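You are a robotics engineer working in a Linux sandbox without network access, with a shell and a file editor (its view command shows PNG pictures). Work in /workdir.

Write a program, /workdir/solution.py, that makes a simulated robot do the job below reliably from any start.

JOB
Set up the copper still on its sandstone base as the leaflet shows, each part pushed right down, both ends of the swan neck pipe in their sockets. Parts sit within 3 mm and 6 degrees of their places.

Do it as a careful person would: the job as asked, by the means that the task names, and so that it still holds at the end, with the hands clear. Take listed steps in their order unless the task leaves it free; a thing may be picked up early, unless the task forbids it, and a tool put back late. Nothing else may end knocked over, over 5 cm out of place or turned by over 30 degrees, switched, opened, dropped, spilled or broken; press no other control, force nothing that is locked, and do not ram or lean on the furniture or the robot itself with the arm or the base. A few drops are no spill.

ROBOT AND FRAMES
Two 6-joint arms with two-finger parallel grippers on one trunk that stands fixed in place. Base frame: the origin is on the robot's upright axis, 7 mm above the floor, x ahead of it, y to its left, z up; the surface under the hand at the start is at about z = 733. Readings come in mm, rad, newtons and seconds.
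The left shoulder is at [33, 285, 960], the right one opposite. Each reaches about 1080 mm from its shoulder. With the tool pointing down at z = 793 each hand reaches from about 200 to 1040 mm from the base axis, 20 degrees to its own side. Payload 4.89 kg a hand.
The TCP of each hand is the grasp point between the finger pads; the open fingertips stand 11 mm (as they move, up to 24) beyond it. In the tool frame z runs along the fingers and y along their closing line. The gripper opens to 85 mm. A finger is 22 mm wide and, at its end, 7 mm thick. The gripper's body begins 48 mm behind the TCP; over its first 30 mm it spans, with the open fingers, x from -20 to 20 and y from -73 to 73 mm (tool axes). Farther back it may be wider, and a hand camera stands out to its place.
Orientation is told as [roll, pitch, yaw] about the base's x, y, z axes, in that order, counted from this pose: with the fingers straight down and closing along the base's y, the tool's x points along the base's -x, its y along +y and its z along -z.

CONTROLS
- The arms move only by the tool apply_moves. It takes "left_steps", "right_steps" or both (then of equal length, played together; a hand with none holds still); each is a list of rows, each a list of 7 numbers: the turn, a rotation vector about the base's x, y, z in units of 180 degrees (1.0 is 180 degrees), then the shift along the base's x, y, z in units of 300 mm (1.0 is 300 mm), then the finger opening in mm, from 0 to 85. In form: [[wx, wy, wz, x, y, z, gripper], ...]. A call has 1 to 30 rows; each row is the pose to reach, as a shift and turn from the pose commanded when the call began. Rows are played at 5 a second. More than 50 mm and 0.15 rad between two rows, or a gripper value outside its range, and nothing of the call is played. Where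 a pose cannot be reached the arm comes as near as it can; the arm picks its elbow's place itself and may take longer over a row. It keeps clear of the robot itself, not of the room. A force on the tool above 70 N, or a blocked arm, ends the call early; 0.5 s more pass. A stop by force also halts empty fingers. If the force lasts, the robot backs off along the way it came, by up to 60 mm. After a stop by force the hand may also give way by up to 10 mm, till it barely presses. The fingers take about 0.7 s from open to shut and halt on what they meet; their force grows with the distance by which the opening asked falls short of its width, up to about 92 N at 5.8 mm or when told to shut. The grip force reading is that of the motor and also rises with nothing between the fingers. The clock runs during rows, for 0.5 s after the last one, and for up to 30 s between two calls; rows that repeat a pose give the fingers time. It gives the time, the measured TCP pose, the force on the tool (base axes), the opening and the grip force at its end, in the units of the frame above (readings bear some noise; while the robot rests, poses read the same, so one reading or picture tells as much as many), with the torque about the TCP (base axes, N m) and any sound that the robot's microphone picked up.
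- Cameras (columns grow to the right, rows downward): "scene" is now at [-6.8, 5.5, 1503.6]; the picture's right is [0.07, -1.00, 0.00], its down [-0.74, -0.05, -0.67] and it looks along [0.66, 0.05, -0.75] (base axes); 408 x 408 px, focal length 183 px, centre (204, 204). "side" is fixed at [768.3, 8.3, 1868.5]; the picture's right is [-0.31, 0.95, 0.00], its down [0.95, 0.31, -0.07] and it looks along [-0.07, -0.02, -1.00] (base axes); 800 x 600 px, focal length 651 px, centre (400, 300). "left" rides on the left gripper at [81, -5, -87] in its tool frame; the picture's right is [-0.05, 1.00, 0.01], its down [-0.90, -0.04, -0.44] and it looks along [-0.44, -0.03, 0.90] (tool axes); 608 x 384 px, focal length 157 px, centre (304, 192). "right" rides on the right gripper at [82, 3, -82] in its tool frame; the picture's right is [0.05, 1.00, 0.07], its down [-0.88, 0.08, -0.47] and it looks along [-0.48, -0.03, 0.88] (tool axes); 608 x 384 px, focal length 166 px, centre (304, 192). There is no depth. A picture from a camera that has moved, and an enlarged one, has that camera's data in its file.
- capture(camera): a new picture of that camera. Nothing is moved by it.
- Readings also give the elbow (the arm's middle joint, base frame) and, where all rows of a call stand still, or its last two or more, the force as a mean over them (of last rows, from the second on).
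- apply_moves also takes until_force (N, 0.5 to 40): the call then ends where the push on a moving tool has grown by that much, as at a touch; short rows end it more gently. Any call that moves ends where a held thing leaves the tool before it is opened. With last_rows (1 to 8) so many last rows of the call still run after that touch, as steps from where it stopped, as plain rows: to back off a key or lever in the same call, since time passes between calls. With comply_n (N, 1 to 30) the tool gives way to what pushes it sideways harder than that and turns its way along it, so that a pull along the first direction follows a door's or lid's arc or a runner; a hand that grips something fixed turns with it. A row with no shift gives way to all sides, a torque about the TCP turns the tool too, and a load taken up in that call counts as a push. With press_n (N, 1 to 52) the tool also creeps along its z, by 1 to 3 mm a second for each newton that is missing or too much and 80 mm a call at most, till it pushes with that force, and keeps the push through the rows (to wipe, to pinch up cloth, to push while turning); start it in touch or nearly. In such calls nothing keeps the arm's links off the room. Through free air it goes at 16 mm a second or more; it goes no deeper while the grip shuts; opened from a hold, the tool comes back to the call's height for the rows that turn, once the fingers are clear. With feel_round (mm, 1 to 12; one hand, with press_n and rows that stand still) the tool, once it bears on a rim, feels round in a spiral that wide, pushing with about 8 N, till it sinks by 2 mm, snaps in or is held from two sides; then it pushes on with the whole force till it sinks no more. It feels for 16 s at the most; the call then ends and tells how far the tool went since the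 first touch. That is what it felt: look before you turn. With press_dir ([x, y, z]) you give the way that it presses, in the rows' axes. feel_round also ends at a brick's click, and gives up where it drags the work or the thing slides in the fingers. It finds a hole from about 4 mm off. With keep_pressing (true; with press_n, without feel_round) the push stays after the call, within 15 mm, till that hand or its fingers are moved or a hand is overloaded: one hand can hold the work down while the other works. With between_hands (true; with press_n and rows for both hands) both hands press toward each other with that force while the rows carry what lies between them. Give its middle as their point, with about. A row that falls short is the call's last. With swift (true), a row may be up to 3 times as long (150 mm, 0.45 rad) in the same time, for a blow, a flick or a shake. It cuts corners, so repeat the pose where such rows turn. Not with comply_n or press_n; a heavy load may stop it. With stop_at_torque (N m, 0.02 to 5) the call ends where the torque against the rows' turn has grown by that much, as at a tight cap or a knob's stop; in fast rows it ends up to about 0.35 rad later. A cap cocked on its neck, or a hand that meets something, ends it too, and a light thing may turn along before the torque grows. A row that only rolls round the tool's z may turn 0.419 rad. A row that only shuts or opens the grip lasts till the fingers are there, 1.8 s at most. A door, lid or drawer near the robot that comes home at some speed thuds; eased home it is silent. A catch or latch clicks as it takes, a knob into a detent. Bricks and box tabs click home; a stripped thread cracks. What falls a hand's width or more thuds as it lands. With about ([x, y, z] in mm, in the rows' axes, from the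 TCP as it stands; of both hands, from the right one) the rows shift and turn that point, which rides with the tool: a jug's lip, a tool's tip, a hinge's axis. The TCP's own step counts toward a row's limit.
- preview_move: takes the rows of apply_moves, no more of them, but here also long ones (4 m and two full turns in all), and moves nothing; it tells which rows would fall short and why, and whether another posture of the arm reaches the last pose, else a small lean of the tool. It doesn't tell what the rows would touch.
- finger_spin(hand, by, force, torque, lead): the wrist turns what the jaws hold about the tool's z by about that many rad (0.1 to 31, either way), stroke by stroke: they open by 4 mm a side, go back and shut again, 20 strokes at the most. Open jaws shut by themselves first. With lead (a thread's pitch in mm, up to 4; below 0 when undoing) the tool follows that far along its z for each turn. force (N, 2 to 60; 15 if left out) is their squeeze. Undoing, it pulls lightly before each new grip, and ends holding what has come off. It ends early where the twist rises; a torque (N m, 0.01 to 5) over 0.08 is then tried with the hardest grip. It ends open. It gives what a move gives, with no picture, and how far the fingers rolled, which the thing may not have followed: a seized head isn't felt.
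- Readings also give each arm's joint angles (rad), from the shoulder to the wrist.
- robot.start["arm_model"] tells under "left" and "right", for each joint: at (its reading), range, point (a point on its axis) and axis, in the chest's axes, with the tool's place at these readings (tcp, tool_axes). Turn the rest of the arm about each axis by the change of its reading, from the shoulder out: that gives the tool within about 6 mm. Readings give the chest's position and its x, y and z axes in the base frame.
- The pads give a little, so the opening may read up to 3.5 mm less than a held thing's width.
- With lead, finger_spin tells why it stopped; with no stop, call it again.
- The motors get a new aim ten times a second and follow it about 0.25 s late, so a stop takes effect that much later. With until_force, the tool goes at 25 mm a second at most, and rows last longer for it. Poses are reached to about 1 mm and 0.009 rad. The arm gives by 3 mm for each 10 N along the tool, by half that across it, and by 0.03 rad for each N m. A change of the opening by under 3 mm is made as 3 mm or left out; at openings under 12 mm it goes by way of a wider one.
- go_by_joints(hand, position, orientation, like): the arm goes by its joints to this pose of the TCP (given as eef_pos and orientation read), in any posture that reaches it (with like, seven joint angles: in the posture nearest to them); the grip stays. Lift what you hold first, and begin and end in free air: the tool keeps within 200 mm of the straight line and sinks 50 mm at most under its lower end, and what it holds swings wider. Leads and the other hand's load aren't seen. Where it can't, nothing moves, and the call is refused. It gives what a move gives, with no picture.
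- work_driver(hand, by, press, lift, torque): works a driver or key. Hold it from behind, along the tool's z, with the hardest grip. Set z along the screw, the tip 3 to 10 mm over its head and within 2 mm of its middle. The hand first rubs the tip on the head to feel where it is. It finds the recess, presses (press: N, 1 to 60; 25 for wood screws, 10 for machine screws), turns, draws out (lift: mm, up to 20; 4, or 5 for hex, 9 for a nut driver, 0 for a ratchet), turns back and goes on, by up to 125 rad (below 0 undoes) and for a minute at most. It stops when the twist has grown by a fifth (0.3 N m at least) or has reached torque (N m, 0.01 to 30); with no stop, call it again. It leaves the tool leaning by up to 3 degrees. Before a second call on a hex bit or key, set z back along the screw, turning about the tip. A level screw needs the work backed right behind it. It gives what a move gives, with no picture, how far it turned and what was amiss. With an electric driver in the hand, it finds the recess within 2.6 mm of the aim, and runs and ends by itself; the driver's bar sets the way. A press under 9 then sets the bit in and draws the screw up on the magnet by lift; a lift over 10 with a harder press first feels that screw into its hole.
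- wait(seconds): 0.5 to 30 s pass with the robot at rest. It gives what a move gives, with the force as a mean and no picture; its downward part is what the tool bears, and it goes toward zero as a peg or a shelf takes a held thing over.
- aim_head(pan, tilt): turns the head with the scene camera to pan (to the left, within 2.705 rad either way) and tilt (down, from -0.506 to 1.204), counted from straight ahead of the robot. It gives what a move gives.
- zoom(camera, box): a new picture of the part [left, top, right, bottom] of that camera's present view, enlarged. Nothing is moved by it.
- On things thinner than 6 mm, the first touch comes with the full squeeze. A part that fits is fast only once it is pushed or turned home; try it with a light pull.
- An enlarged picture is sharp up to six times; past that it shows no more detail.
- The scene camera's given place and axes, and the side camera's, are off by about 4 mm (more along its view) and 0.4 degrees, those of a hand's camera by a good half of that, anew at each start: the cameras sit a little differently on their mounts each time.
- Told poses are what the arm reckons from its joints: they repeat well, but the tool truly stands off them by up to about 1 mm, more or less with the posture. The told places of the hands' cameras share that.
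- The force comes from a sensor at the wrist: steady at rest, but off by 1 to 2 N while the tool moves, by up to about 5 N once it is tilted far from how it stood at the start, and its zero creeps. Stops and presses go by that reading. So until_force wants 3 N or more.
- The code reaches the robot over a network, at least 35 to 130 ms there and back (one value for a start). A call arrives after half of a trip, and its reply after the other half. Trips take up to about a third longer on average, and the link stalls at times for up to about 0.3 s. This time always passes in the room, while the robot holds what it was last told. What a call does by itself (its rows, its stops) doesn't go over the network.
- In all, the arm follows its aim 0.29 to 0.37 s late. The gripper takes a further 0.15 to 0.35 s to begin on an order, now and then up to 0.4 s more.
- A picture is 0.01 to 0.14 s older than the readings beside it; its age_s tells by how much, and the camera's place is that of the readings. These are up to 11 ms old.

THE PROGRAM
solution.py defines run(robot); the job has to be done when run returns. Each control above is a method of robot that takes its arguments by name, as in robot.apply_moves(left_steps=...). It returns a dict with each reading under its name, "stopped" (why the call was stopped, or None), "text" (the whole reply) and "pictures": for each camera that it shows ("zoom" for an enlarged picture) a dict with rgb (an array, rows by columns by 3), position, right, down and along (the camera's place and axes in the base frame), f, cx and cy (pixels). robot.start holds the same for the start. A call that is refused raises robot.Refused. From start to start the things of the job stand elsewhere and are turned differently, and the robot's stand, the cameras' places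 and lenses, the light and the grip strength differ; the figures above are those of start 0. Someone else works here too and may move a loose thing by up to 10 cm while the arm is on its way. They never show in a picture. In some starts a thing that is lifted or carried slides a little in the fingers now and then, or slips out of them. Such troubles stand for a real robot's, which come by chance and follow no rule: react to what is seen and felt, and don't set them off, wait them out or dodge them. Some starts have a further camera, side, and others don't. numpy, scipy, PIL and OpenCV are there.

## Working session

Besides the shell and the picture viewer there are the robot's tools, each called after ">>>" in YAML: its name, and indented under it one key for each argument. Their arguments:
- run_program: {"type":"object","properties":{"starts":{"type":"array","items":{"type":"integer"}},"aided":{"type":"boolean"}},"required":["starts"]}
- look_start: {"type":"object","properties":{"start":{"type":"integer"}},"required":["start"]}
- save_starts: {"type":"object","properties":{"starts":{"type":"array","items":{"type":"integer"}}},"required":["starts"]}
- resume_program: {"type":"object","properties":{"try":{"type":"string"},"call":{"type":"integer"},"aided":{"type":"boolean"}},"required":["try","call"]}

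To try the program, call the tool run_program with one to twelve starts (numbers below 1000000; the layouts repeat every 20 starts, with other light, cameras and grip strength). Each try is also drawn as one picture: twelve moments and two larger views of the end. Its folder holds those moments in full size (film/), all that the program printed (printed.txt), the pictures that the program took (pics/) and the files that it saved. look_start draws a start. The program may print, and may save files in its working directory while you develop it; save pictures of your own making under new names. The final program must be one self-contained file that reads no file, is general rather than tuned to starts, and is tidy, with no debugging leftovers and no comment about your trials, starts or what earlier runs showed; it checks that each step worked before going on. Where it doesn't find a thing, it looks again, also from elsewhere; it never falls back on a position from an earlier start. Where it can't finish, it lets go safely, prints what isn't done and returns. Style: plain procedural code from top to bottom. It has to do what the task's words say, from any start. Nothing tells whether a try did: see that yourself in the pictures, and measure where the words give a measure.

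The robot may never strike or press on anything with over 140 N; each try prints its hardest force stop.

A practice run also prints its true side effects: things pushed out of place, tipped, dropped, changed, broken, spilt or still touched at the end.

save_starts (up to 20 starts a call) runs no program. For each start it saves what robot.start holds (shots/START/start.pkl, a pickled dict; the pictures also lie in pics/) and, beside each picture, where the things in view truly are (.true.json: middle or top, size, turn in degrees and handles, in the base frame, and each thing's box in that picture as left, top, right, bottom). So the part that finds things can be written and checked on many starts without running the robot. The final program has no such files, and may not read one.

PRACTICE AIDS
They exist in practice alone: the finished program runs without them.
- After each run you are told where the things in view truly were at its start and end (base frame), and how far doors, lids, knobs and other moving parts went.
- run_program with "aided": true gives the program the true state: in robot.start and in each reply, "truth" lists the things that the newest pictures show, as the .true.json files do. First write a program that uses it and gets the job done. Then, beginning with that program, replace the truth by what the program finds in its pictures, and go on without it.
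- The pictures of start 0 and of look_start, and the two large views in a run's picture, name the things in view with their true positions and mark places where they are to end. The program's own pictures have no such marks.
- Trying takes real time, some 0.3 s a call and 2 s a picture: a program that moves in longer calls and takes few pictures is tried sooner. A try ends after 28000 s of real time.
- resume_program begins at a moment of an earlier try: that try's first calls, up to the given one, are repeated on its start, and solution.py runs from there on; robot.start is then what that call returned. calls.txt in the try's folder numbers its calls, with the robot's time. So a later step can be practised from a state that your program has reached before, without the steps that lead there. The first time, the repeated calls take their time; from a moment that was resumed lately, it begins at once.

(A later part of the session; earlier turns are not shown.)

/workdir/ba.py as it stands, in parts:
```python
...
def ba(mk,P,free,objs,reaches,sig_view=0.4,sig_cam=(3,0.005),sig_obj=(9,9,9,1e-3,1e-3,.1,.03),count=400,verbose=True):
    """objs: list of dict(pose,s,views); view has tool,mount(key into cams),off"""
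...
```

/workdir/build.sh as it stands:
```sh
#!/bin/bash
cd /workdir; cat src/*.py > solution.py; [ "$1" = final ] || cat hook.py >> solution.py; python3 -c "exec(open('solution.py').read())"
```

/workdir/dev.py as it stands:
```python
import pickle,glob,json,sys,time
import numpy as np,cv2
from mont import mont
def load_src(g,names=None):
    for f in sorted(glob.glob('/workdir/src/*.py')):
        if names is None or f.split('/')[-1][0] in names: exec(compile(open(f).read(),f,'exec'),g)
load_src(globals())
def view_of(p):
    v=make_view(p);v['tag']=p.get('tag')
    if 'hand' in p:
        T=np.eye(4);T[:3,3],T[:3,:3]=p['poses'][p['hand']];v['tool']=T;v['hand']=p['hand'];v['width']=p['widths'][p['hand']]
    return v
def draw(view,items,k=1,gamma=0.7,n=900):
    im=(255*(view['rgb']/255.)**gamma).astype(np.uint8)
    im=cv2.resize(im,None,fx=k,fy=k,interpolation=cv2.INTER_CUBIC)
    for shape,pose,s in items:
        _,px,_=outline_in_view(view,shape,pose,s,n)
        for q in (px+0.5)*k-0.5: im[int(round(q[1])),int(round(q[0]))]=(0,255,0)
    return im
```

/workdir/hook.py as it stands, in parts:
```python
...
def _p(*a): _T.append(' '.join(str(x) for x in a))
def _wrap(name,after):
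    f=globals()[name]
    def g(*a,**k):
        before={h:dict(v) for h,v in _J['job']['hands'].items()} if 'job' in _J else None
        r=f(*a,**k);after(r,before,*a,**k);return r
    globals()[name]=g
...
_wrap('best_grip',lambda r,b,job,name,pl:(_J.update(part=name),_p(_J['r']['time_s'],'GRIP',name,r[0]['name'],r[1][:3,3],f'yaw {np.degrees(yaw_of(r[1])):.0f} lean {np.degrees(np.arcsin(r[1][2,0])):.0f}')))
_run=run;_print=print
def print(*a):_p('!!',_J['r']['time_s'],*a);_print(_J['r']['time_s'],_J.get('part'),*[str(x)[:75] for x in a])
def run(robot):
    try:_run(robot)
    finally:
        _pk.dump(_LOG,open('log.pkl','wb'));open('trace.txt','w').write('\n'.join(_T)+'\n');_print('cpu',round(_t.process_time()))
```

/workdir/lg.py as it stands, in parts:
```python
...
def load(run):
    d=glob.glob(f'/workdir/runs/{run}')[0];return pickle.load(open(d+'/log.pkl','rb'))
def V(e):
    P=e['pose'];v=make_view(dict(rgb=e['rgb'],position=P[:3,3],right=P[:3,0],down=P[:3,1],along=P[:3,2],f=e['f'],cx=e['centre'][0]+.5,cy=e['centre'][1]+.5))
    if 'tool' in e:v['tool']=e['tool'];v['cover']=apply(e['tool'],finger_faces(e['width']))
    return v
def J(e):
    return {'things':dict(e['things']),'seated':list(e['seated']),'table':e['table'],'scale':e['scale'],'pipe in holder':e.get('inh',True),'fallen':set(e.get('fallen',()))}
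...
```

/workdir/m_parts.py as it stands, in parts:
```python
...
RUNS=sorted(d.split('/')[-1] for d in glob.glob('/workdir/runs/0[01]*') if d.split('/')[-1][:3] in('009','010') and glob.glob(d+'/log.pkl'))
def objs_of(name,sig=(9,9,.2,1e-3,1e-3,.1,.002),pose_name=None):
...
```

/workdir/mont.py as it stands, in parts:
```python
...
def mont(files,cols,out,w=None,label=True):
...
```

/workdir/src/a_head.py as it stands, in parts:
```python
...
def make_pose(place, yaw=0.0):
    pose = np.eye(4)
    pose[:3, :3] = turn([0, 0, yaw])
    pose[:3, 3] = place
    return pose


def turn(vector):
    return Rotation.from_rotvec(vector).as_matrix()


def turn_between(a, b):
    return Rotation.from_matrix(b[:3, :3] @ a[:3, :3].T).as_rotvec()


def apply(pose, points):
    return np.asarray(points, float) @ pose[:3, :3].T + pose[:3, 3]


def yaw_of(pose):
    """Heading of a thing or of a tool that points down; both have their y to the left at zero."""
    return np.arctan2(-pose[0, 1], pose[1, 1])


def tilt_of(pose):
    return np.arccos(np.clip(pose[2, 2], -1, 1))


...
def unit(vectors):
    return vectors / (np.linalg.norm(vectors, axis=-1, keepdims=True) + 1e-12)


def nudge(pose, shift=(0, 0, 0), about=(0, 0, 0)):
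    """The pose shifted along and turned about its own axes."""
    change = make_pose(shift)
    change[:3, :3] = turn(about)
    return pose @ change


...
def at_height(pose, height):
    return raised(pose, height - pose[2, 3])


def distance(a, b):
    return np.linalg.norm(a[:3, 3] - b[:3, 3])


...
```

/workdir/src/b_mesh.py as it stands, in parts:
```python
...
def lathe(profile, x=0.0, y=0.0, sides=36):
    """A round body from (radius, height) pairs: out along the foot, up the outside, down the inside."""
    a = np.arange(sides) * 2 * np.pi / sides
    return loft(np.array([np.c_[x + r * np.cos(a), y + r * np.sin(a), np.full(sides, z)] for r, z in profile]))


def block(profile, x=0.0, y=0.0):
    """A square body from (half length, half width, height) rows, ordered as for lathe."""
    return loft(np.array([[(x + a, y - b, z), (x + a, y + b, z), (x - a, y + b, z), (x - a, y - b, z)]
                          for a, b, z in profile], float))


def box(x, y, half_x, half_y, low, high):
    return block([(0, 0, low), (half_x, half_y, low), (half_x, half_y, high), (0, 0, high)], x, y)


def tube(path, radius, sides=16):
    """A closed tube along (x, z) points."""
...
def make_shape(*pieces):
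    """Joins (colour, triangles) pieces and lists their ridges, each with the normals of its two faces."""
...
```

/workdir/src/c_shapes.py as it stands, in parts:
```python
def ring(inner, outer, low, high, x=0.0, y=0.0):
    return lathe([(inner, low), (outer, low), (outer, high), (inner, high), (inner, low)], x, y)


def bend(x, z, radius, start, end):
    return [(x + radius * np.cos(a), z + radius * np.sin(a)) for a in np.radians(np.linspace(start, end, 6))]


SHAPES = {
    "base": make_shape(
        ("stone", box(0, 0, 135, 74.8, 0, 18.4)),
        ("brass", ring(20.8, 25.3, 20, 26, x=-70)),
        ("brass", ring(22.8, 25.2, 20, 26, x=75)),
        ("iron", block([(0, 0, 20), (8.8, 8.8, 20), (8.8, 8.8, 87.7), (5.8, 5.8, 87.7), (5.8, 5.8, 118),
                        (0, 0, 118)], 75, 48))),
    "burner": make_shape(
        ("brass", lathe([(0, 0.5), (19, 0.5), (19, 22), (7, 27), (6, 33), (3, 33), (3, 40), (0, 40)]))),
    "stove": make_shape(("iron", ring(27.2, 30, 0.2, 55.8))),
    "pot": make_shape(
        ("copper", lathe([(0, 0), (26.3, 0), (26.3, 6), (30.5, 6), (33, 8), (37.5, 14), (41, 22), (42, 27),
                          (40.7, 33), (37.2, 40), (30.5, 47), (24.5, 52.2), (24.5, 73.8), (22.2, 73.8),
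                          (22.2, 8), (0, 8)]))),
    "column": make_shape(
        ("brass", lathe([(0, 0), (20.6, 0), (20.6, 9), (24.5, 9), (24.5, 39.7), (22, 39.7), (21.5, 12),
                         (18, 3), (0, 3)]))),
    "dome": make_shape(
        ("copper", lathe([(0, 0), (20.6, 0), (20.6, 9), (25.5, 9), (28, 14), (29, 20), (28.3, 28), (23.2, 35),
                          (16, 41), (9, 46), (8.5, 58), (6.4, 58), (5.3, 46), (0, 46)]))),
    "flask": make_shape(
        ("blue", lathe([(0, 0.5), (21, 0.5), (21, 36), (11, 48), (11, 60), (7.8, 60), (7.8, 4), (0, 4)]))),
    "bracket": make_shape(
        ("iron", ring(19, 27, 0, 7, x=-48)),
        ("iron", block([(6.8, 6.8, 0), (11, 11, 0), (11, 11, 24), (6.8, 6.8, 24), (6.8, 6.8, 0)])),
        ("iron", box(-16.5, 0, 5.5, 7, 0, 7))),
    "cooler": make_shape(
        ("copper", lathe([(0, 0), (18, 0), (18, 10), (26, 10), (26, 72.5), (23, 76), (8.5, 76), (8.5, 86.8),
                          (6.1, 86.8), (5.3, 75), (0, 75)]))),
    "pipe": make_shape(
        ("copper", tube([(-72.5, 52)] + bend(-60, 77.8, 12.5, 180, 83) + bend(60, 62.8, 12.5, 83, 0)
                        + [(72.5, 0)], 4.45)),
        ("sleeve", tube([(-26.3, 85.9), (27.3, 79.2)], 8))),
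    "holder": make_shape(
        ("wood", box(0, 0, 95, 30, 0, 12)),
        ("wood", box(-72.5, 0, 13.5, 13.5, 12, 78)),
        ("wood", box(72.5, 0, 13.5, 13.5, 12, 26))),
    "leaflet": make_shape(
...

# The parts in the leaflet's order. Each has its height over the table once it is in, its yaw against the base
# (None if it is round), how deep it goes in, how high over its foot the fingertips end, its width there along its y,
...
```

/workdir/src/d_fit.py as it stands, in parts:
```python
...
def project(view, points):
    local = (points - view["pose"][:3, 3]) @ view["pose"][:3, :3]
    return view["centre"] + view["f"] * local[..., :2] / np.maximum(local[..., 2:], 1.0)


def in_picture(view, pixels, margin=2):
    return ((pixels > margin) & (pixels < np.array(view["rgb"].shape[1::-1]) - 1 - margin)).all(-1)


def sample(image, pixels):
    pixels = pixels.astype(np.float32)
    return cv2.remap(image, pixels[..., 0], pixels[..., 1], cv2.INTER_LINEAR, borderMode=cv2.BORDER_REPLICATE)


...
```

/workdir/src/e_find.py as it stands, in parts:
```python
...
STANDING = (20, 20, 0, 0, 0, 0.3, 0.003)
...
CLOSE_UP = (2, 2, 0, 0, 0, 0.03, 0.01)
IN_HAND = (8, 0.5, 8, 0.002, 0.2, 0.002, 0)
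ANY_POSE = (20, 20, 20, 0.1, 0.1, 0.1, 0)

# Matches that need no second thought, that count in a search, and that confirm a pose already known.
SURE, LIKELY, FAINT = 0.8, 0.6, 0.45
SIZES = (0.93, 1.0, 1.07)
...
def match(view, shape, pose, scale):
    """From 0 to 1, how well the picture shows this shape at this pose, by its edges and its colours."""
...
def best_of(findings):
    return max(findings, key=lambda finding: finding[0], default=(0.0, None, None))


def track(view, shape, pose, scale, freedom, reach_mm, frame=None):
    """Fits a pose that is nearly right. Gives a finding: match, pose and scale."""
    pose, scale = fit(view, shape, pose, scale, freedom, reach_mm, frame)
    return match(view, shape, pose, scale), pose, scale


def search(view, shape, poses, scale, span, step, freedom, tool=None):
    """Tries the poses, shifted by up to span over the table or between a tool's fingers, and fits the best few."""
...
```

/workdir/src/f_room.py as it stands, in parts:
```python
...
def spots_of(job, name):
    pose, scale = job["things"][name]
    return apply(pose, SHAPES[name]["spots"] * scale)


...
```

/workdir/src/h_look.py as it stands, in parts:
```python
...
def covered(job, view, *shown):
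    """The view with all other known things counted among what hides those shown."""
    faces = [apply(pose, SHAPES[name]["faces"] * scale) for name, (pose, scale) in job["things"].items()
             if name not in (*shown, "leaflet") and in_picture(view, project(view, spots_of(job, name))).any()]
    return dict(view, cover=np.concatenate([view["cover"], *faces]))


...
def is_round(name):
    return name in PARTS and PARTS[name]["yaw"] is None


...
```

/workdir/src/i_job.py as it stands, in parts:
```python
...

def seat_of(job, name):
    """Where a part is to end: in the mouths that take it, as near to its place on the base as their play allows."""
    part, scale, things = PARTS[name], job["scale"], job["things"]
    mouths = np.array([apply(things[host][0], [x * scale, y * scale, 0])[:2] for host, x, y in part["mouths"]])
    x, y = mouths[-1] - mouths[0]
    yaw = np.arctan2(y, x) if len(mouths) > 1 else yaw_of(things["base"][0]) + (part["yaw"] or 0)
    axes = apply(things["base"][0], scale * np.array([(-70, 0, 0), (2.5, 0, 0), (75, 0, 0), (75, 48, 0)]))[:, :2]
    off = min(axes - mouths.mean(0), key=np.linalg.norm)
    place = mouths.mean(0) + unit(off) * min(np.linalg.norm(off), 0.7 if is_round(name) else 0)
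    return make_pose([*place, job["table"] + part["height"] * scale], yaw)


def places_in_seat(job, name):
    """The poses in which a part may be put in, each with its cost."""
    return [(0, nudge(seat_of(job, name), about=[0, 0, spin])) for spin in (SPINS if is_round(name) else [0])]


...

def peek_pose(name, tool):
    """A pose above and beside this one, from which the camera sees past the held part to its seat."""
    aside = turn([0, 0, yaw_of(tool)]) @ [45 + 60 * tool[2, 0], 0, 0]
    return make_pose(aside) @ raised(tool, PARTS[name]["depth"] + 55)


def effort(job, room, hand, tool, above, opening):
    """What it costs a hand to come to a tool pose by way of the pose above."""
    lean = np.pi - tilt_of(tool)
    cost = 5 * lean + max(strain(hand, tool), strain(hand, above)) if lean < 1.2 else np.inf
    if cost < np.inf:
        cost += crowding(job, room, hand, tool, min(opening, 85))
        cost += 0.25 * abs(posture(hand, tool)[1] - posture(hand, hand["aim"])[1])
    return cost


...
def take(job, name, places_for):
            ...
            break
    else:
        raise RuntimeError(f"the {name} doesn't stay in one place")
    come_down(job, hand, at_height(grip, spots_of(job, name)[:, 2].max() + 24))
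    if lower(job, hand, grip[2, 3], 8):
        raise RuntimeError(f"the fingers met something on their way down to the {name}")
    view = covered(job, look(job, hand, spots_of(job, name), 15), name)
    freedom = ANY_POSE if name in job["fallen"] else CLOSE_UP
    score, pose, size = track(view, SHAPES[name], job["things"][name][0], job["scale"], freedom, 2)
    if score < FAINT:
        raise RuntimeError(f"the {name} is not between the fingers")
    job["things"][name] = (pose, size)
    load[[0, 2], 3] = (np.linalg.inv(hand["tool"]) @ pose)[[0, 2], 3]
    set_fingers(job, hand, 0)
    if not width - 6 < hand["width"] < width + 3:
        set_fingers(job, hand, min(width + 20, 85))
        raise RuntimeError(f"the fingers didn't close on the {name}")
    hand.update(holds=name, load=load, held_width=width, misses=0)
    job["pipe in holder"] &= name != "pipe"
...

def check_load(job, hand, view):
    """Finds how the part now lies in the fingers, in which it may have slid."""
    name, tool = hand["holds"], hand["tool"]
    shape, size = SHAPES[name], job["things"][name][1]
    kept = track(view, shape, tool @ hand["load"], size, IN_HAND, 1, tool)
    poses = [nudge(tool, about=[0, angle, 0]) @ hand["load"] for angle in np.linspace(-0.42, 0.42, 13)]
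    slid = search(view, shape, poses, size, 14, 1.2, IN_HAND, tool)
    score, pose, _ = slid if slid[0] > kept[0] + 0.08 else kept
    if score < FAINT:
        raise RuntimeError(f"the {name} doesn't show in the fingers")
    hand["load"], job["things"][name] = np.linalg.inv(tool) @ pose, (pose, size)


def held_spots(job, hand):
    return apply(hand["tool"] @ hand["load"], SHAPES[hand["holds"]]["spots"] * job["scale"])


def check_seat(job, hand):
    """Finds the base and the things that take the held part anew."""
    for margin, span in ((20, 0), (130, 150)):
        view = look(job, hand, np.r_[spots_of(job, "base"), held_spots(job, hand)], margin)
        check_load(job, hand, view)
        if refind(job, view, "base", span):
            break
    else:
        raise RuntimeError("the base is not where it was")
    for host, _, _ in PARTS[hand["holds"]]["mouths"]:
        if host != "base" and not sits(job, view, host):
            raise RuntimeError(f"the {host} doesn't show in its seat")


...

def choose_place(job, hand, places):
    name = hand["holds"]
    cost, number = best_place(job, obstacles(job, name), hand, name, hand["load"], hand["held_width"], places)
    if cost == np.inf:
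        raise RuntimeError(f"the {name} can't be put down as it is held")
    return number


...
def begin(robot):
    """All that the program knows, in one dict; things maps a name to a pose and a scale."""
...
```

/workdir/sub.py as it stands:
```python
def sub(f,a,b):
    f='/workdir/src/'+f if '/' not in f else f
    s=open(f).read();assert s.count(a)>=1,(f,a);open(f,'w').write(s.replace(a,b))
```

View /tmp/a.png

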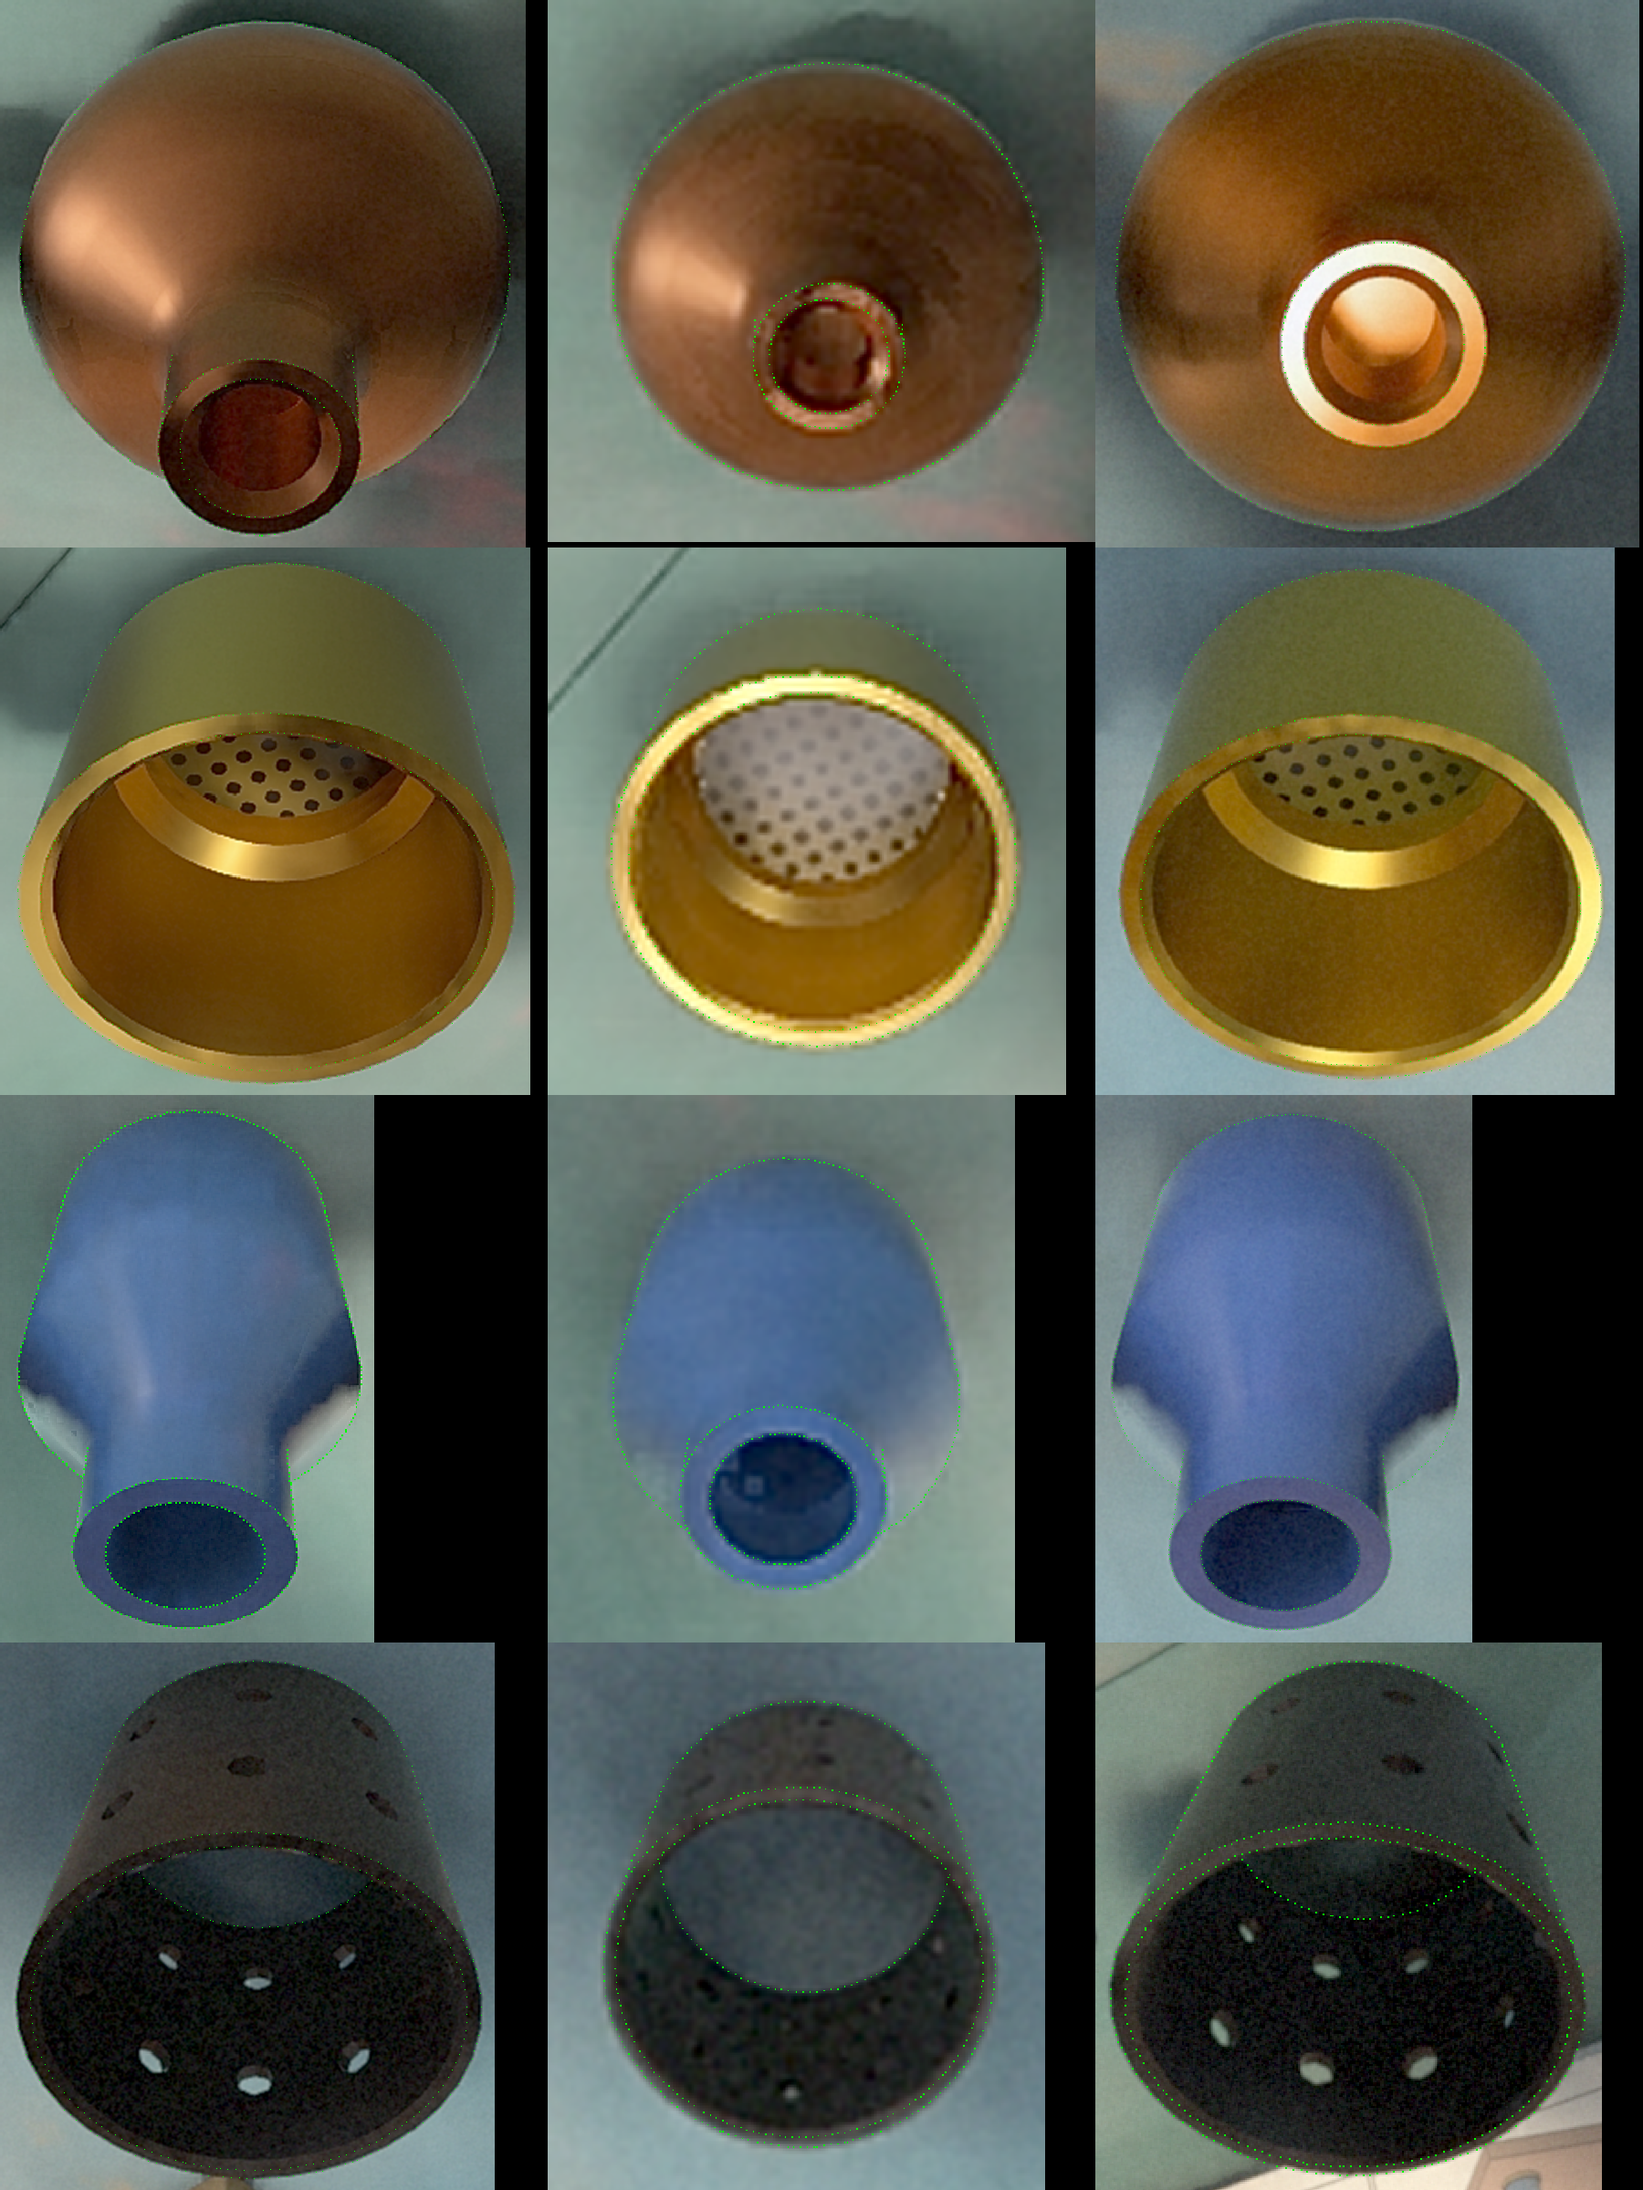

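```bash
cd /workdir && cat > m_pipe.py <<'E'
from m_parts import *
zs=[9,13,17,21,25,29,33,37,41]
mk=lambda P:make_shape(("copper", lathe([(0, 0), (20.6, 0), (20.6, 9)]+[(P[z],z) for z in zs]+[(P['r']+.3, 46), (P['r'], P['z']), (P['ri'], P['z']), (P['rj'], P['z']-1.5),(5.3, 46), (0, 46)])))
P=dict(zip(zs,[25.5,27.5,28.7,29.2,29.1,28.1,25.9,22,16.2]));P.update(r=8.5,ri=6.7,z=58,rj=5.3)
try:
    objs=objs_of('dome');B.ba(mk,P,list(P),objs,[1,.8,.6,.5,.4,.4,.3],sig_view=0.3,sig_cam=(0.3,0.001))
    print([round(match(v,mk(P),o['pose'],o['s']),2) for o in objs for v in o['views'][:2]])
except AssertionError as e:print('dome',e,P)
def mkp(P):
    a=np.degrees(np.arctan2(P['za']-P['zb'],2*(P['x']-P['R'])));A=np.radians(90-a)
    p0=np.array([-P['x']+P['R']+P['R']*np.cos(A),P['za']+P['R']*np.sin(A)]);d=np.array([np.sin(A),-np.cos(A)])
    at=lambda x:tuple(p0+d*(x-p0[0])/d[0])
    if P.get('show'):print(a,at(P['s0']),at(P['s1']))
    return make_shape(("copper", tube([(-P['x'], 52)] + bend(-P['x']+P['R'], P['za'], P['R'], 180, 90-a) + bend(P['x']-P['R'], P['zb'], P['R'], 90-a, 0)+ [(P['x'], 0)], P['r'])),("sleeve", tube([at(P['s0']),at(P['s1'])], P['rs'])))
P=dict(x=72.5,za=77.8,zb=62.8,R=12.5,r=4.45,rs=8,s0=-26.3,s1=27.3)
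objs=[]
for r in RUNS:
    L=load(r);e=[e for e in L if e.get('inh',True) and 'holder' in e['things']][-1];pose,s=e['things']['pipe'];vs=[];hp=e['things']['holder']
    for k in range(len(L)-1,8,-1):
        f=L[k]
        if 'tool' not in f or not f.get('inh',True):continue
        j=J(f);j['things']['pipe']=(pose,s);j['things']['holder']=hp
        if f['holds']:j['things'][f['holds']]=(f['tool']@f['load'],s)
        v=V(f)
        if in_picture(v,project(v,spots_of(j,'pipe'))).mean()<0.7:continue
        v=covered(j,v,'pipe');v['key']=r+f['hand']
        m,p,_=track(v,SHAPES['pipe'],pose,s,STANDING,2)
        if m>0.6 and v['f']/distance(v['pose'],p)>0.7:vs.append(v)
    if len(vs)>2:objs.append(dict(pose=pose,p0=pose,s=e['scale'],views=vs,sig=(3,3,.3,.1,.003,.1,.002),r=r))
print([len(o['views']) for o in objs])
B.ba(mkp,P,list(P),objs,[1.5,1,.8,.6,.5,.4,.4,.3],sig_view=0.4,sig_cam=(0.3,0.001));P['show']=1;S=mkp(P)
for o in objs:
    d=np.linalg.inv(o['p0'])@o['pose'];print(o['r'],d[:3,3],np.degrees(turn_between(np.eye(4),d)),[round(match(v,S,o['pose'],o['s']),2) for v in o['views']])
E
python3 m_pipe.py
```

```text
rms 0.238 {9: 25.19, 13: 27.25, 17: 28.44, 21: 28.96, 25: 28.79, 29: 28.34, 33: 26.1, 37: 22.71, 41: 16.57, 'r': 8.46, 'ri': 6.65, 'z': 58.37, 'rj': 5.2}
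[0.88, 0.97, 0.79, 0.8, 0.9, 0.96, 0.9, 0.96, 0.9, 0.96, 0.82, 0.82, 0.9, 0.95, 0.89, 0.88]
[4, 3, 4, 3]
rms 0.184 {'x': 72.53, 'za': 79.02, 'zb': 63.38, 'R': 11.3, 'r': 4.35, 'rs': 7.96, 's0': -26.53, 's1': 26.92}
7.277960146044631 (np.float64(-26.529044851283956), np.float64(85.97680249028241)) (np.float64(26.916450782315252), np.float64(79.15117171868275))
010_start100 [ 0.15 -0.39 -0.06] [-0.31  0.01  0.1 ] [0.93, 0.88, 0.92, 0.0]
010_start101 [0.11 0.43 0.04] [ 0.32 -0.01 -0.03] [0.92, 0.87, 0.97]
010_start106 [-0.74 -0.83  0.07] [-0.5   0.06  0.12] [0.81, 0.85, 0.92, 0.92]
010_start123 [ 0.06 -1.24 -0.03] [-0.59 -0.1  -0.01] [0.87, 0.86, 0.95]
```

```bash
cd /workdir && python3 - <<'E'
s=open('src/c_shapes.py').read()
a=s.index('    "burner": make_shape(');b=s.index('    "holder": make_shape(')
new='''    "burner": make_shape(
        ("brass", lathe([(0, 1), (19, 1), (19, 22.2), (7, 27), (6, 33.2), (3, 33.2), (3, 40.2), (0, 40.2)]))),
    "stove": make_shape(("iron", lathe([(27.3, 0.3), (29.8, 0.3), (29.8, 56.2), (28, 56.2), (27.3, 0.3)]))),
    "pot": make_shape(
        ("copper", lathe([(0, 0), (26.3, 0), (26.3, 6), (30.5, 6), (33, 8), (37.5, 14), (41, 22), (42, 27),
                          (40.7, 33), (37.2, 40), (30.5, 47), (24.5, 52.2), (24.5, 73.8), (22.2, 73.8),
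                          (22.2, 8), (0, 8)]))),
    "column": make_shape(
        ("brass", lathe([(0, 0), (20.6, 0), (20.6, 9), (24.6, 9), (24.6, 39.9), (22.4, 39.9), (21.5, 12),
                          (18, 3), (0, 3)]))),
    "dome": make_shape(
        ("copper", lathe([(0, 0), (20.6, 0), (20.6, 9), (25.3, 9), (27.3, 13), (28.5, 17), (29.1, 21), (29, 25),
                          (28.3, 29), (26.1, 33), (22.6, 37), (16.5, 41), (8.8, 46), (8.5, 58.1), (6.7, 58.1),
                          (5.3, 46), (0, 46)]))),
    "flask": make_shape(
        ("blue", lathe([(0, 1), (21, 1), (21, 36.3), (11, 48), (11, 60.2), (7.8, 60.2), (7.8, 4), (0, 4)]))),
    "bracket": make_shape(
        ("iron", ring(18.8, 27.1, 0, 7.1, x=-48)),
        ("iron", block([(6.5, 6.5, 0), (10.9, 10.9, 0), (10.9, 10.9, 23.6), (6.5, 6.5, 23.6), (6.5, 6.5, 0)])),
        ("iron", box(-16.5, 0, 5.6, 7, 0, 7.1))),
    "cooler": make_shape(
        ("copper", lathe([(0, 0), (18, 0), (18, 10.3), (26, 10.3), (26, 72), (23, 75), (8.5, 75), (8.5, 87),
                          (6.7, 87), (5.3, 75), (0, 75)])),
        ("brass", ring(25, 26.7, 17, 20)),
        ("brass", ring(25, 26.7, 64.6, 67.4))),
    "pipe": make_shape(
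        ("copper", tube([(-72.5, 52)] + bend(-61.2, 79, 11.3, 180, 82.7) + bend(61.2, 63.4, 11.3, 82.7, 0)
                        + [(72.5, 0)], 4.4)),
        ("sleeve", tube([(-26.5, 86), (26.9, 79.2)], 8))),
'''
open('src/c_shapes.py','w').write(s[:a]+new+s[b:])
E
cat > t12.py <<'E'
from lg import *
for r in ('010_start101','010_start106','010_start114','010_start123','010_start100'):
    L=load(r);print(r)
    for i,e in enumerate(L):
        if 'tool' not in e:continue
        j=J(e);s=e['scale']
        if e['holds']:j['things'][e['holds']]=(e['tool']@e['load'],s)
        Bi=np.linalg.inv(j['things']['base'][0])
        for n,h in (('dome',58),('cooler',87),('bracket',7)):
            if (e['tag']=='install' and e['part']==n) or (e['part']=='pipe' and e['tag'] in('check_seat','install') and n!='bracket'):
                v=covered(j,V(e),n);p=j['things'][n][0]
                m,q,z=search(v,SHAPES[n],[p],s,4,1,(3,3,.5,.04,.04,.03,.002))
                if q is not None:print(' ',i,e['tag'],n,f'{m:.2f}','top',apply(Bi@q,[-48*s*(n=='bracket'),0,h*s])/s,'was',apply(Bi@p,[-48*s*(n=='bracket'),0,h*s])/s,'tilt',np.degrees((Bi@q)[:2,2]))
        if e['holds'] in('pipe','cooler'):
            n=e['holds'];T=e['tool'];p=T@L[i+1]['load'] if L[i+1].get('load') is not None else T@e['load']
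            m,q,z=search(V(e),SHAPES[n],[nudge(T,about=[0,a,0])@np.linalg.inv(T)@p for a in np.linspace(-.15,.15,7)],s,10,1,(5,1,5,.03,.1,.02,0),T)
            print(' ',i,e['tag'],'held',n,f'{m:.2f}',(np.linalg.inv(T)@q)[:3,3],'used',(np.linalg.inv(T)@p)[:3,3],np.degrees(turn_between(np.linalg.inv(T)@p,np.linalg.inv(T)@q)))
E
python3 t12.py
```

```text
010_start101
  39 install dome 0.98 top [-69.57  -0.17 224.44] was [-70.21   0.16 224.64] tilt [-0.34  0.13]
  49 install bracket 0.86 top [75.02  0.69 94.38] was [75.36  0.6  94.24] tilt [-0.2  -0.37]
  52 check_seat held cooler 0.72 [ 0.46  0.2  61.26] used [-0.31  0.2  62.02] [ 0.03  0.53 -0.06]
  53 insert held cooler 0.85 [ 0.24  0.17 61.31] used [-0.18  0.22 61.96] [ 0.04  0.39 -0.04]
  54 install cooler 0.95 top [ 75.19  -1.04 171.34] was [ 75.56   0.53 171.37] tilt [ 0.06 -1.38]
  57 check_seat dome 0.89 top [-69.08   0.21 223.66] was [-69.83  -0.01 224.  ] tilt [0.32 0.13]
  57 check_seat cooler 0.98 top [ 76.06  -1.41 172.05] was [ 74.93  -1.43 172.  ] tilt [ 0.63 -1.27]
  57 check_seat held pipe 0.71 [-1.22  0.33 87.86] used [-0.31  0.24 87.03] [-0.01 -0.49  0.03]
  58 insert held pipe 0.79 [ 0.   -0.21 87.17] used [-0.37  0.31 86.9 ] [0.4  0.08 0.05]
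  59 install dome 0.90 top [-69.38   0.24 224.05] was [-70.41   0.37 224.  ] tilt [-0.45 -0.1 ]
  59 install cooler 0.94 top [ 74.94  -1.14 172.01] was [ 74.89  -1.21 172.  ] tilt [-0.44 -1.18]
010_start106
  34 install dome 0.92 top [-69.83  -0.46 224.27] was [-69.24  -0.47 223.8 ] tilt [ 0.48 -0.25]
  44 install bracket 0.79 top [75.13  0.36 94.71] was [74.71  0.41 95.34] tilt [-0.03 -0.91]
  47 check_seat held cooler 0.81 [28.42  0.26 61.91] used [26.3   0.27 63.74] [-0.08  2.27 -0.19]
  48 insert held cooler 0.91 [28.53  0.39 61.87] used [26.41  0.34 63.66] [-0.1   2.26 -0.07]
  49 install cooler 0.87 top [ 74.14  -4.15 171.76] was [ 75.11   0.33 172.31] tilt [-0.08 -1.55]
  52 check_seat held cooler 0.75 [-2.51  0.65 66.28] used [-3.08  0.08 67.22] [-0.57  0.34 -0.29]
  53 insert held cooler 0.81 [-2.47  0.57 66.15] used [-2.97  0.17 66.2 ] [-0.33  0.65 -0.39]
  54 install cooler 0.89 top [ 75.53  -1.   171.82] was [ 75.47   0.31 172.26] tilt [-0.01 -1.48]
  57 check_seat dome 0.89 top [-70.85   0.84 223.87] was [-69.94  -0.44 224.  ] tilt [-0.16  0.57]
  57 check_seat cooler 0.88 top [ 74.9   -1.84 171.94] was [ 75.76  -0.69 172.  ] tilt [-0.51 -1.1 ]
  57 check_seat held pipe 0.72 [-1.01 -0.3  96.36] used [-0.13 -0.03 96.18] [ 0.19 -0.61 -0.08]
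  58 insert held pipe 0.82 [ 0.23  1.71 95.76] used [ 0.1   0.01 95.85] [-1.13 -0.15 -0.13]
  59 install dome 0.89 top [-69.91  -0.39 223.9 ] was [-70.3   -0.56 224.  ] tilt [-0.56  0.04]
  59 install cooler 0.88 top [ 75.53  -1.31 171.93] was [ 75.19  -1.08 172.  ] tilt [-0.12 -1.23]
010_start114
  33 install dome 0.96 top [-69.69   0.3  224.13] was [-70.17   0.22 223.44] tilt [0.15 0.12]
  46 install bracket 0.82 top [74.59  0.45 94.19] was [74.85  0.57 94.81] tilt [ 0.24 -1.25]
  49 check_seat held cooler 0.71 [24.69 -0.21 58.83] used [24.16  0.09 59.86] [0.18 0.47 0.05]
  50 insert held cooler 0.77 [24.96 -0.18 58.74] used [24.71 -0.04 59.34] [ 0.1   0.49 -0.06]
  51 install cooler 0.91 top [ 75.39  -1.64 171.41] was [ 75.22  -0.01 171.26] tilt [ 0.1  -1.44]
  54 check_seat dome 0.97 top [-69.85  -0.09 224.47] was [-69.74   0.24 224.  ] tilt [-0.04  0.25]
  54 check_seat cooler 0.77 top [ 74.84  -0.84 172.02] was [ 75.78  -0.38 172.  ] tilt [ 1.23 -0.24]
  54 check_seat held pipe 0.77 [17.51  0.04 87.07] used [17.57  0.1  86.96] [ 0.06 -0.01 -0.04]
  55 insert held pipe 0.74 [17.88 -0.36 86.61] used [18.08  0.1  86.48] [ 0.33 -0.11 -0.12]
  56 install dome 0.84 top [-71.16   0.28 223.9 ] was [-70.27  -0.1  224.  ] tilt [0.13 0.01]
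  56 install cooler 0.84 top [ 73.89  -1.07 171.82] was [ 74.5  -1.2 172. ] tilt [-0.04 -0.9 ]
010_start123
  33 install dome 0.92 top [-70.34  -0.14 224.25] was [-69.76   0.45 224.34] tilt [0.34 0.3 ]
  43 install bracket 0.55 top [75.26  0.35 94.59] was [75.08  0.16 94.71] tilt [ 0.09 -0.52]
  46 check_seat held cooler 0.66 [-1.03  0.25 88.64] used [-1.85  0.23 82.38] [-0.11  8.18  0.12]
  47 insert held cooler 0.85 [-0.99  0.31 88.51] used [-1.2   0.12 89.1 ] [-0.15  0.28 -0.1 ]
  48 install cooler 0.93 top [ 74.82  -1.34 171.17] was [ 74.73   0.63 171.11] tilt [-0.22 -1.35]
  51 check_seat dome 0.91 top [-71.    -0.55 223.91] was [-70.3    0.02 224.  ] tilt [0.19 0.24]
  51 check_seat cooler 0.91 top [ 73.86  -2.31 171.96] was [ 74.88  -1.68 172.  ] tilt [-0.57 -1.57]
  51 check_seat held pipe 0.79 [-1.46 -0.77 96.61] used [-1.2   0.   95.82] [ 0.49 -0.14  0.02]
  52 insert held pipe 0.83 [-1.39 -0.25 96.57] used [-1.36  0.12 95.83] [ 0.27 -0.01 -0.02]
  53 check_seat dome 0.94 top [-69.76   2.55 223.95] was [-70.9   -0.78 224.  ] tilt [-0.22  0.01]
  53 check_seat cooler 0.82 top [ 74.58  -1.11 171.91] was [ 74.02  -1.34 172.  ] tilt [-0.5  -0.39]
  53 check_seat held pipe 0.77 [ 4.08 -1.75 96.43] used [ 3.56  0.1  96.09] [1.2  0.19 0.17]
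  54 insert held pipe 0.81 [ 5.67 -0.21 95.43] used [ 4.23  0.15 95.66] [0.24 0.42 0.08]
  55 set_down held pipe 0.83 [ 5.21 -0.09 96.04] used [ 4.68  0.   95.7 ] [0.06 0.14 0.04]
010_start100
  39 install dome 0.98 top [-69.12   0.14 224.53] was [-68.82   0.36 224.78] tilt [0.09 0.19]
  49 install bracket 0.58 top [74.99 -0.2  94.31] was [74.91 -0.27 94.68] tilt [ 0.34 -0.26]
  52 check_seat held cooler 0.76 [ 0.51  3.33 85.63] used [ 8.25 -0.23 78.14] [-2.8   0.75 -0.1 ]
  53 insert held cooler 0.90 [-1.45  3.01 86.05] used [ 5.05 -0.14 83.81] [-2.42 -3.42 -0.01]
  54 check_seat held cooler 0.78 [-0.31  3.26 85.69] used [ 3.5   0.   83.88] [-2.51 -1.67 -0.03]
  55 insert held cooler 0.92 [-2.07  2.73 85.63] used [ 2.89  0.32 84.58] [-2.   -2.82 -0.13]
  56 set_down held cooler 0.41 [ 0.24 -0.67 37.69] used [-0.51  0.2  29.77] [ 0.92  6.45 -0.14]
  59 check_seat held cooler 0.83 [-0.16  0.62 62.57] used [-0.7  -0.01 62.93] [-0.5   0.47  0.09]
  60 insert held cooler 0.88 [-0.12  0.43 62.65] used [-0.46  0.15 63.54] [-0.28  0.23  0.07]
  61 install cooler 0.89 top [ 75.74  -1.97 171.12] was [ 75.49  -0.46 170.91] tilt [-0.07 -1.48]
```

```bash
cd /workdir && cat > t13.py <<'E'
from lg import *
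ims=[]
for r in ('010_start101','010_start106','010_start114'):
    L=load(r)
    for i,e in enumerate(L):
        if e['tag']=='take' and e['part']=='stove':
            v=V(e);p,s=L[i+1]['things']['stove']
            a,z=np.meshgrid(np.radians(np.arange(0,360,.5)),np.arange(56,0,-.25))
            for rad in (27.3,):
                im=sample(v['smooth'],project(v,apply(p,s*np.stack([rad*np.cos(a),rad*np.sin(a),z],-1))))
                im=(255*(im/255)**.5).astype(np.uint8)
                for zz in range(0,56,10):im[min(int((56-zz)*4),223),::8]=(255,0,0)
                ims.append(im)
mont(ims,1,'/tmp/a.png')
st=pickle.load(open('shots/0/start.pkl','rb'));m=st['arm_model']
for k,v in m['left'].items():print(k,v)
E
python3 t13.py | cut -c1-1500; head -5 runs/010_start123/calls.txt | cut -c1-200
```

```text
at [0.19548, 0.08988, 0.0, 1.8579, 1.94622, 1.57097, 0.19635]
range [[-2.96706, 2.96706], [-1.65806, 1.95477], [0.0, 0.0], [0.03491, 2.86234], [-1.15192, 4.76475], [-2.96706, 2.96706], [-3.05433, 3.05433]]
point [[60.0, 420.0, 0.0], [33.2, 284.6, 0.0], [33.2, 284.6, 0.0], [96.1, 405.7, 423.3], [453.6, 334.9, 279.0], [428.9, 210.3, 279.0], [526.9, 191.0, 178.8]]
axis [[0.0, 0.0, -1.0], [0.1943, 0.9809, 0.0], [0.0, 0.0, 0.0], [0.1943, 0.9809, 0.0], [-0.1943, -0.9809, 0.0], [0.9809, -0.1943, -0.0017], [0.0016, -0.0006, 1.0]]
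slides [False, False, False, False, False, False, False]
tcp [526.6, 191.0, 36.7]
tool_axes [[-1.0, -0.0009, 0.0016], [-0.0009, 1.0, 0.0006], [-0.0016, 0.0006, -1.0]]
1 3.3 s apply_moves
2 5.5 s apply_moves
3 6.6 s aim_head
4 6.8 s zoom
5 6.9 s zoom
```

View /tmp/a.png

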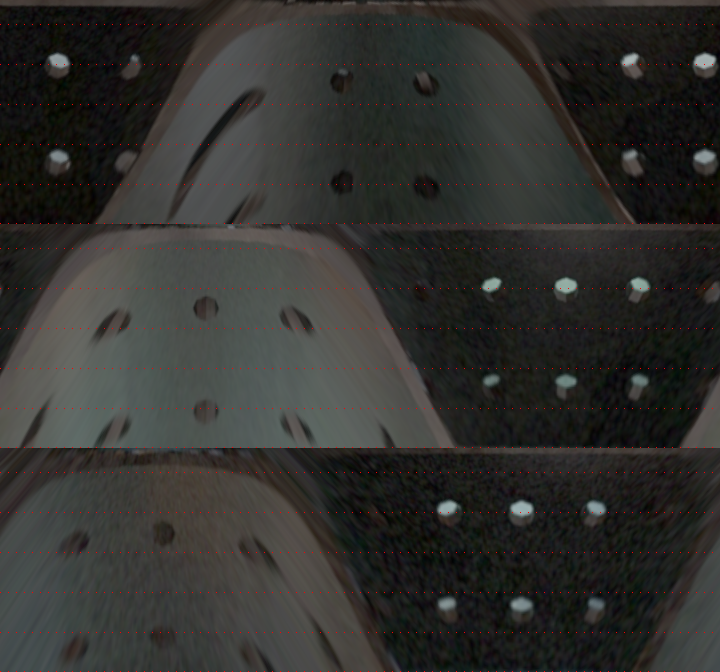

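```bash
cd /workdir && python3 - <<'E'
from sub import sub
import re
def cut(f,a,b,new):
    s=open('src/'+f).read();i=s.index(a);j=s.index(b,i) if b else len(s);open('src/'+f,'w').write(s[:i]+new+s[j:])
open('sub.py','a').write('''
def cut(f,a,b,new):
    s=open('/workdir/src/'+f).read();i=s.index(a);j=s.index(b,i) if b else len(s);open('/workdir/src/'+f,'w').write(s[:i]+new+s[j:])
''')
cut('c_shapes.py',"# The parts in the leaflet's",None,'''# The parts in the leaflet's order. Each has its place on the base, its yaw against the base (None if it is round),
# how deep it goes in, how high over its foot the fingertips end, its width there, the tilts (degrees) at which
# it may lie when it has fallen over, and the mouths that take it (each a thing and a point of that).
FIELDS = ("place", "yaw", "depth", "tips", "width", "tilts", "mouths")
PARTS = {name: dict(zip(FIELDS, values)) for name, *values in (
    ("burner", (-70, 0, 20), None, 6, 10, 38, (90, 130), {"base": (-70, 0, 26)}),
    ("stove", (-70, 0, 20), None, 24, 29, 60, (90,), {"base": (-70, 0, 26)}),
    ("pot", (-70, 0, 70), None, 6, 55, 49, (70, 90, 110, 180), {"stove": (0, 0, 56)}),
    ("column", (-70, 0, 135), None, 9, 15, 49, (90, 180), {"pot": (0, 0, 74)}),
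    ("dome", (-70, 0, 166), None, 9, 8, 58, (70, 90, 110, 125), {"column": (0, 0, 40)}),
    ("flask", (75, 0, 20), None, 6, 17, 42, (90,), {"base": (75, 0, 26)}),
    ("bracket", (75, 48, 88), np.pi / 2, 30, 4, 22, (90, 195), {"base": (75, 48, 118)}),
    ("cooler", (75, 0, 85), None, 10, 43, 52, (90,), {"bracket": (-48, 0, 7)}),
    ("pipe", (2.5, 0, 160), 0.0, 12, 65, 16, (87, -87), {"dome": (0, 0, 58), "cooler": (0, 0, 87)}),
)}
''')
sub('e_find.py','''IN_HAND = (8, 0.5, 8, 0.002, 0.2, 0.002, 0)
''','''IN_SEAT = (3, 3, 0.3, 0.02, 0.02, 0.03, 0)
IN_HAND = (8, 0.5, 8, 0.002, 0.2, 0.002, 0)
ASKEW_IN_HAND = (8, 1, 8, 0.05, 0.2, 0.02, 0)
''')
cut('i_job.py','def seat_of(','def places_in_seat','''def seat_of(job, name):
    """Where a part is to end: in the mouths that take it, as near to its place on the base as their play allows."""
    part, scale, things = PARTS[name], job["scale"], job["things"]
    mouths = np.array([apply(things[host][0], scale * np.array(point)) for host, point in part["mouths"].items()])
    x, y, _ = mouths[-1] - mouths[0]
    yaw = np.arctan2(y, x) if len(mouths) > 1 else yaw_of(things["base"][0]) + (part["yaw"] or 0)
    place = apply(things["base"][0], scale * np.array(part["place"]))
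    off = (mouths.mean(0) - place) * [1, 1, 0]
    return make_pose(place + unit(off) * max(np.linalg.norm(off) - 0.5 * is_round(name), 0), yaw)


''')
cut('i_job.py','def peek_pose(','def effort','''def peek_pose(name, tool):
    """A pose above and beside this one, from which the camera sees past the held part to its seat."""
    ahead, aside, above = (60, 35, 75) if name == "pipe" else (45, 0, PARTS[name]["depth"] + 55)
    return make_pose(turn([0, 0, yaw_of(tool)]) @ [ahead + 60 * tool[2, 0], aside, above]) @ tool


''')
cut('i_job.py','def check_load(','def held_spots','''def check_load(job, hand, view):
    """Finds how the part now lies in the fingers, in which it may have slid and turned."""
    name, tool = hand["holds"], hand["tool"]
    shape, size = SHAPES[name], job["things"][name][1]
    slid = kept = track(view, shape, tool @ hand["load"], size, IN_HAND, 1, tool)
    for depths, most, span in (((0, 20), 0.42, 14), ((0,), 0.12, 6)):
        poses = [nudge(tool, [0, 0, depth], [0, angle, 0]) @ np.linalg.inv(tool) @ slid[1]
                 for depth in depths for angle in np.linspace(-most, most, 13)]
        slid = best_of([slid, search(view, shape, poses, size, span, span / 12, ASKEW_IN_HAND, tool)])
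    score, pose, _ = slid if slid[0] > kept[0] + 0.06 else kept
    if score < FAINT:
        raise RuntimeError(f"the {name} doesn't show in the fingers")
    hand["load"], job["things"][name] = np.linalg.inv(tool) @ pose, (pose, size)


''')
cut('i_job.py','    for host, _, _ in PARTS','def choose_place','''    for host in PARTS[hand["holds"]]["mouths"]:
        if host != "base" and not sits(job, view, host):
            raise RuntimeError(f"the {host} doesn't show in its seat")


def sits(job, view, name):
    """Whether the view shows a part in its seat. Notes just where."""
    view, shape, seat, scale = covered(job, view, name), SHAPES[name], seat_of(job, name), job["scale"]
    pose = at_height(job["things"][name][0], seat[2, 3])
    score, pose, _ = best_of([track(view, shape, pose, scale, IN_SEAT, 1.5),
                              search(view, shape, [pose, seat], scale, 5, 1, IN_SEAT)])
    if score < FAINT or distance(pose, seat) > 3 or tilt_of(pose) > 0.08:
        return False
    job["things"][name] = (pose, scale)
    return True


''')
sub('e_find.py','0.8, 0.6, 0.45','0.8, 0.6, 0.33')
sub('i_job.py','''    score, pose, size = track(view, SHAPES[name], job["things"][name][0], job["scale"], freedom, 2)
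    if score < FAINT:
''','''    score, pose, size = track(view, SHAPES[name], job["things"][name][0], job["scale"], freedom, 2)
    if score < max(FAINT, search(view, SHAPES[name], [pose], job["scale"], 24, 1.5, freedom)[0] - 0.1):
''')
s=open('hook.py').read()
s=s.replace("_run=run;","""_install=install;_S=[]
def install(job,name):
    import copy
    _S.append((_J['r']['time_s'],name,copy.deepcopy(dict(job,robot=None,hands={n:dict(h,lens=None) for n,h in job['hands'].items()}))));_J['part']=name
    return _install(job,name)
def _restore(robot,run,name,k=0):
    job=begin(robot);st=[s for s in _pk.load(open(f'/workdir/runs/{run}/states.pkl','rb')) if s[1]==name][k][2]
    for n,h in st['hands'].items():h['lens']=job['hands'][n]['lens']
    job.update(st,robot=robot);return job
_wrap('ease',lambda r,b,job,hand,goal,*a:_p('    ease dev',(hand['tool']-goal)[:3,3]))
_run=run;""").replace("_pk.dump(_LOG,open('log.pkl','wb'));","_pk.dump(_LOG,open('log.pkl','wb'));_pk.dump(_S,open('states.pkl','wb'));")
open('hook.py','w').write(s)
E
./build.sh
```

```text
(no output)
```

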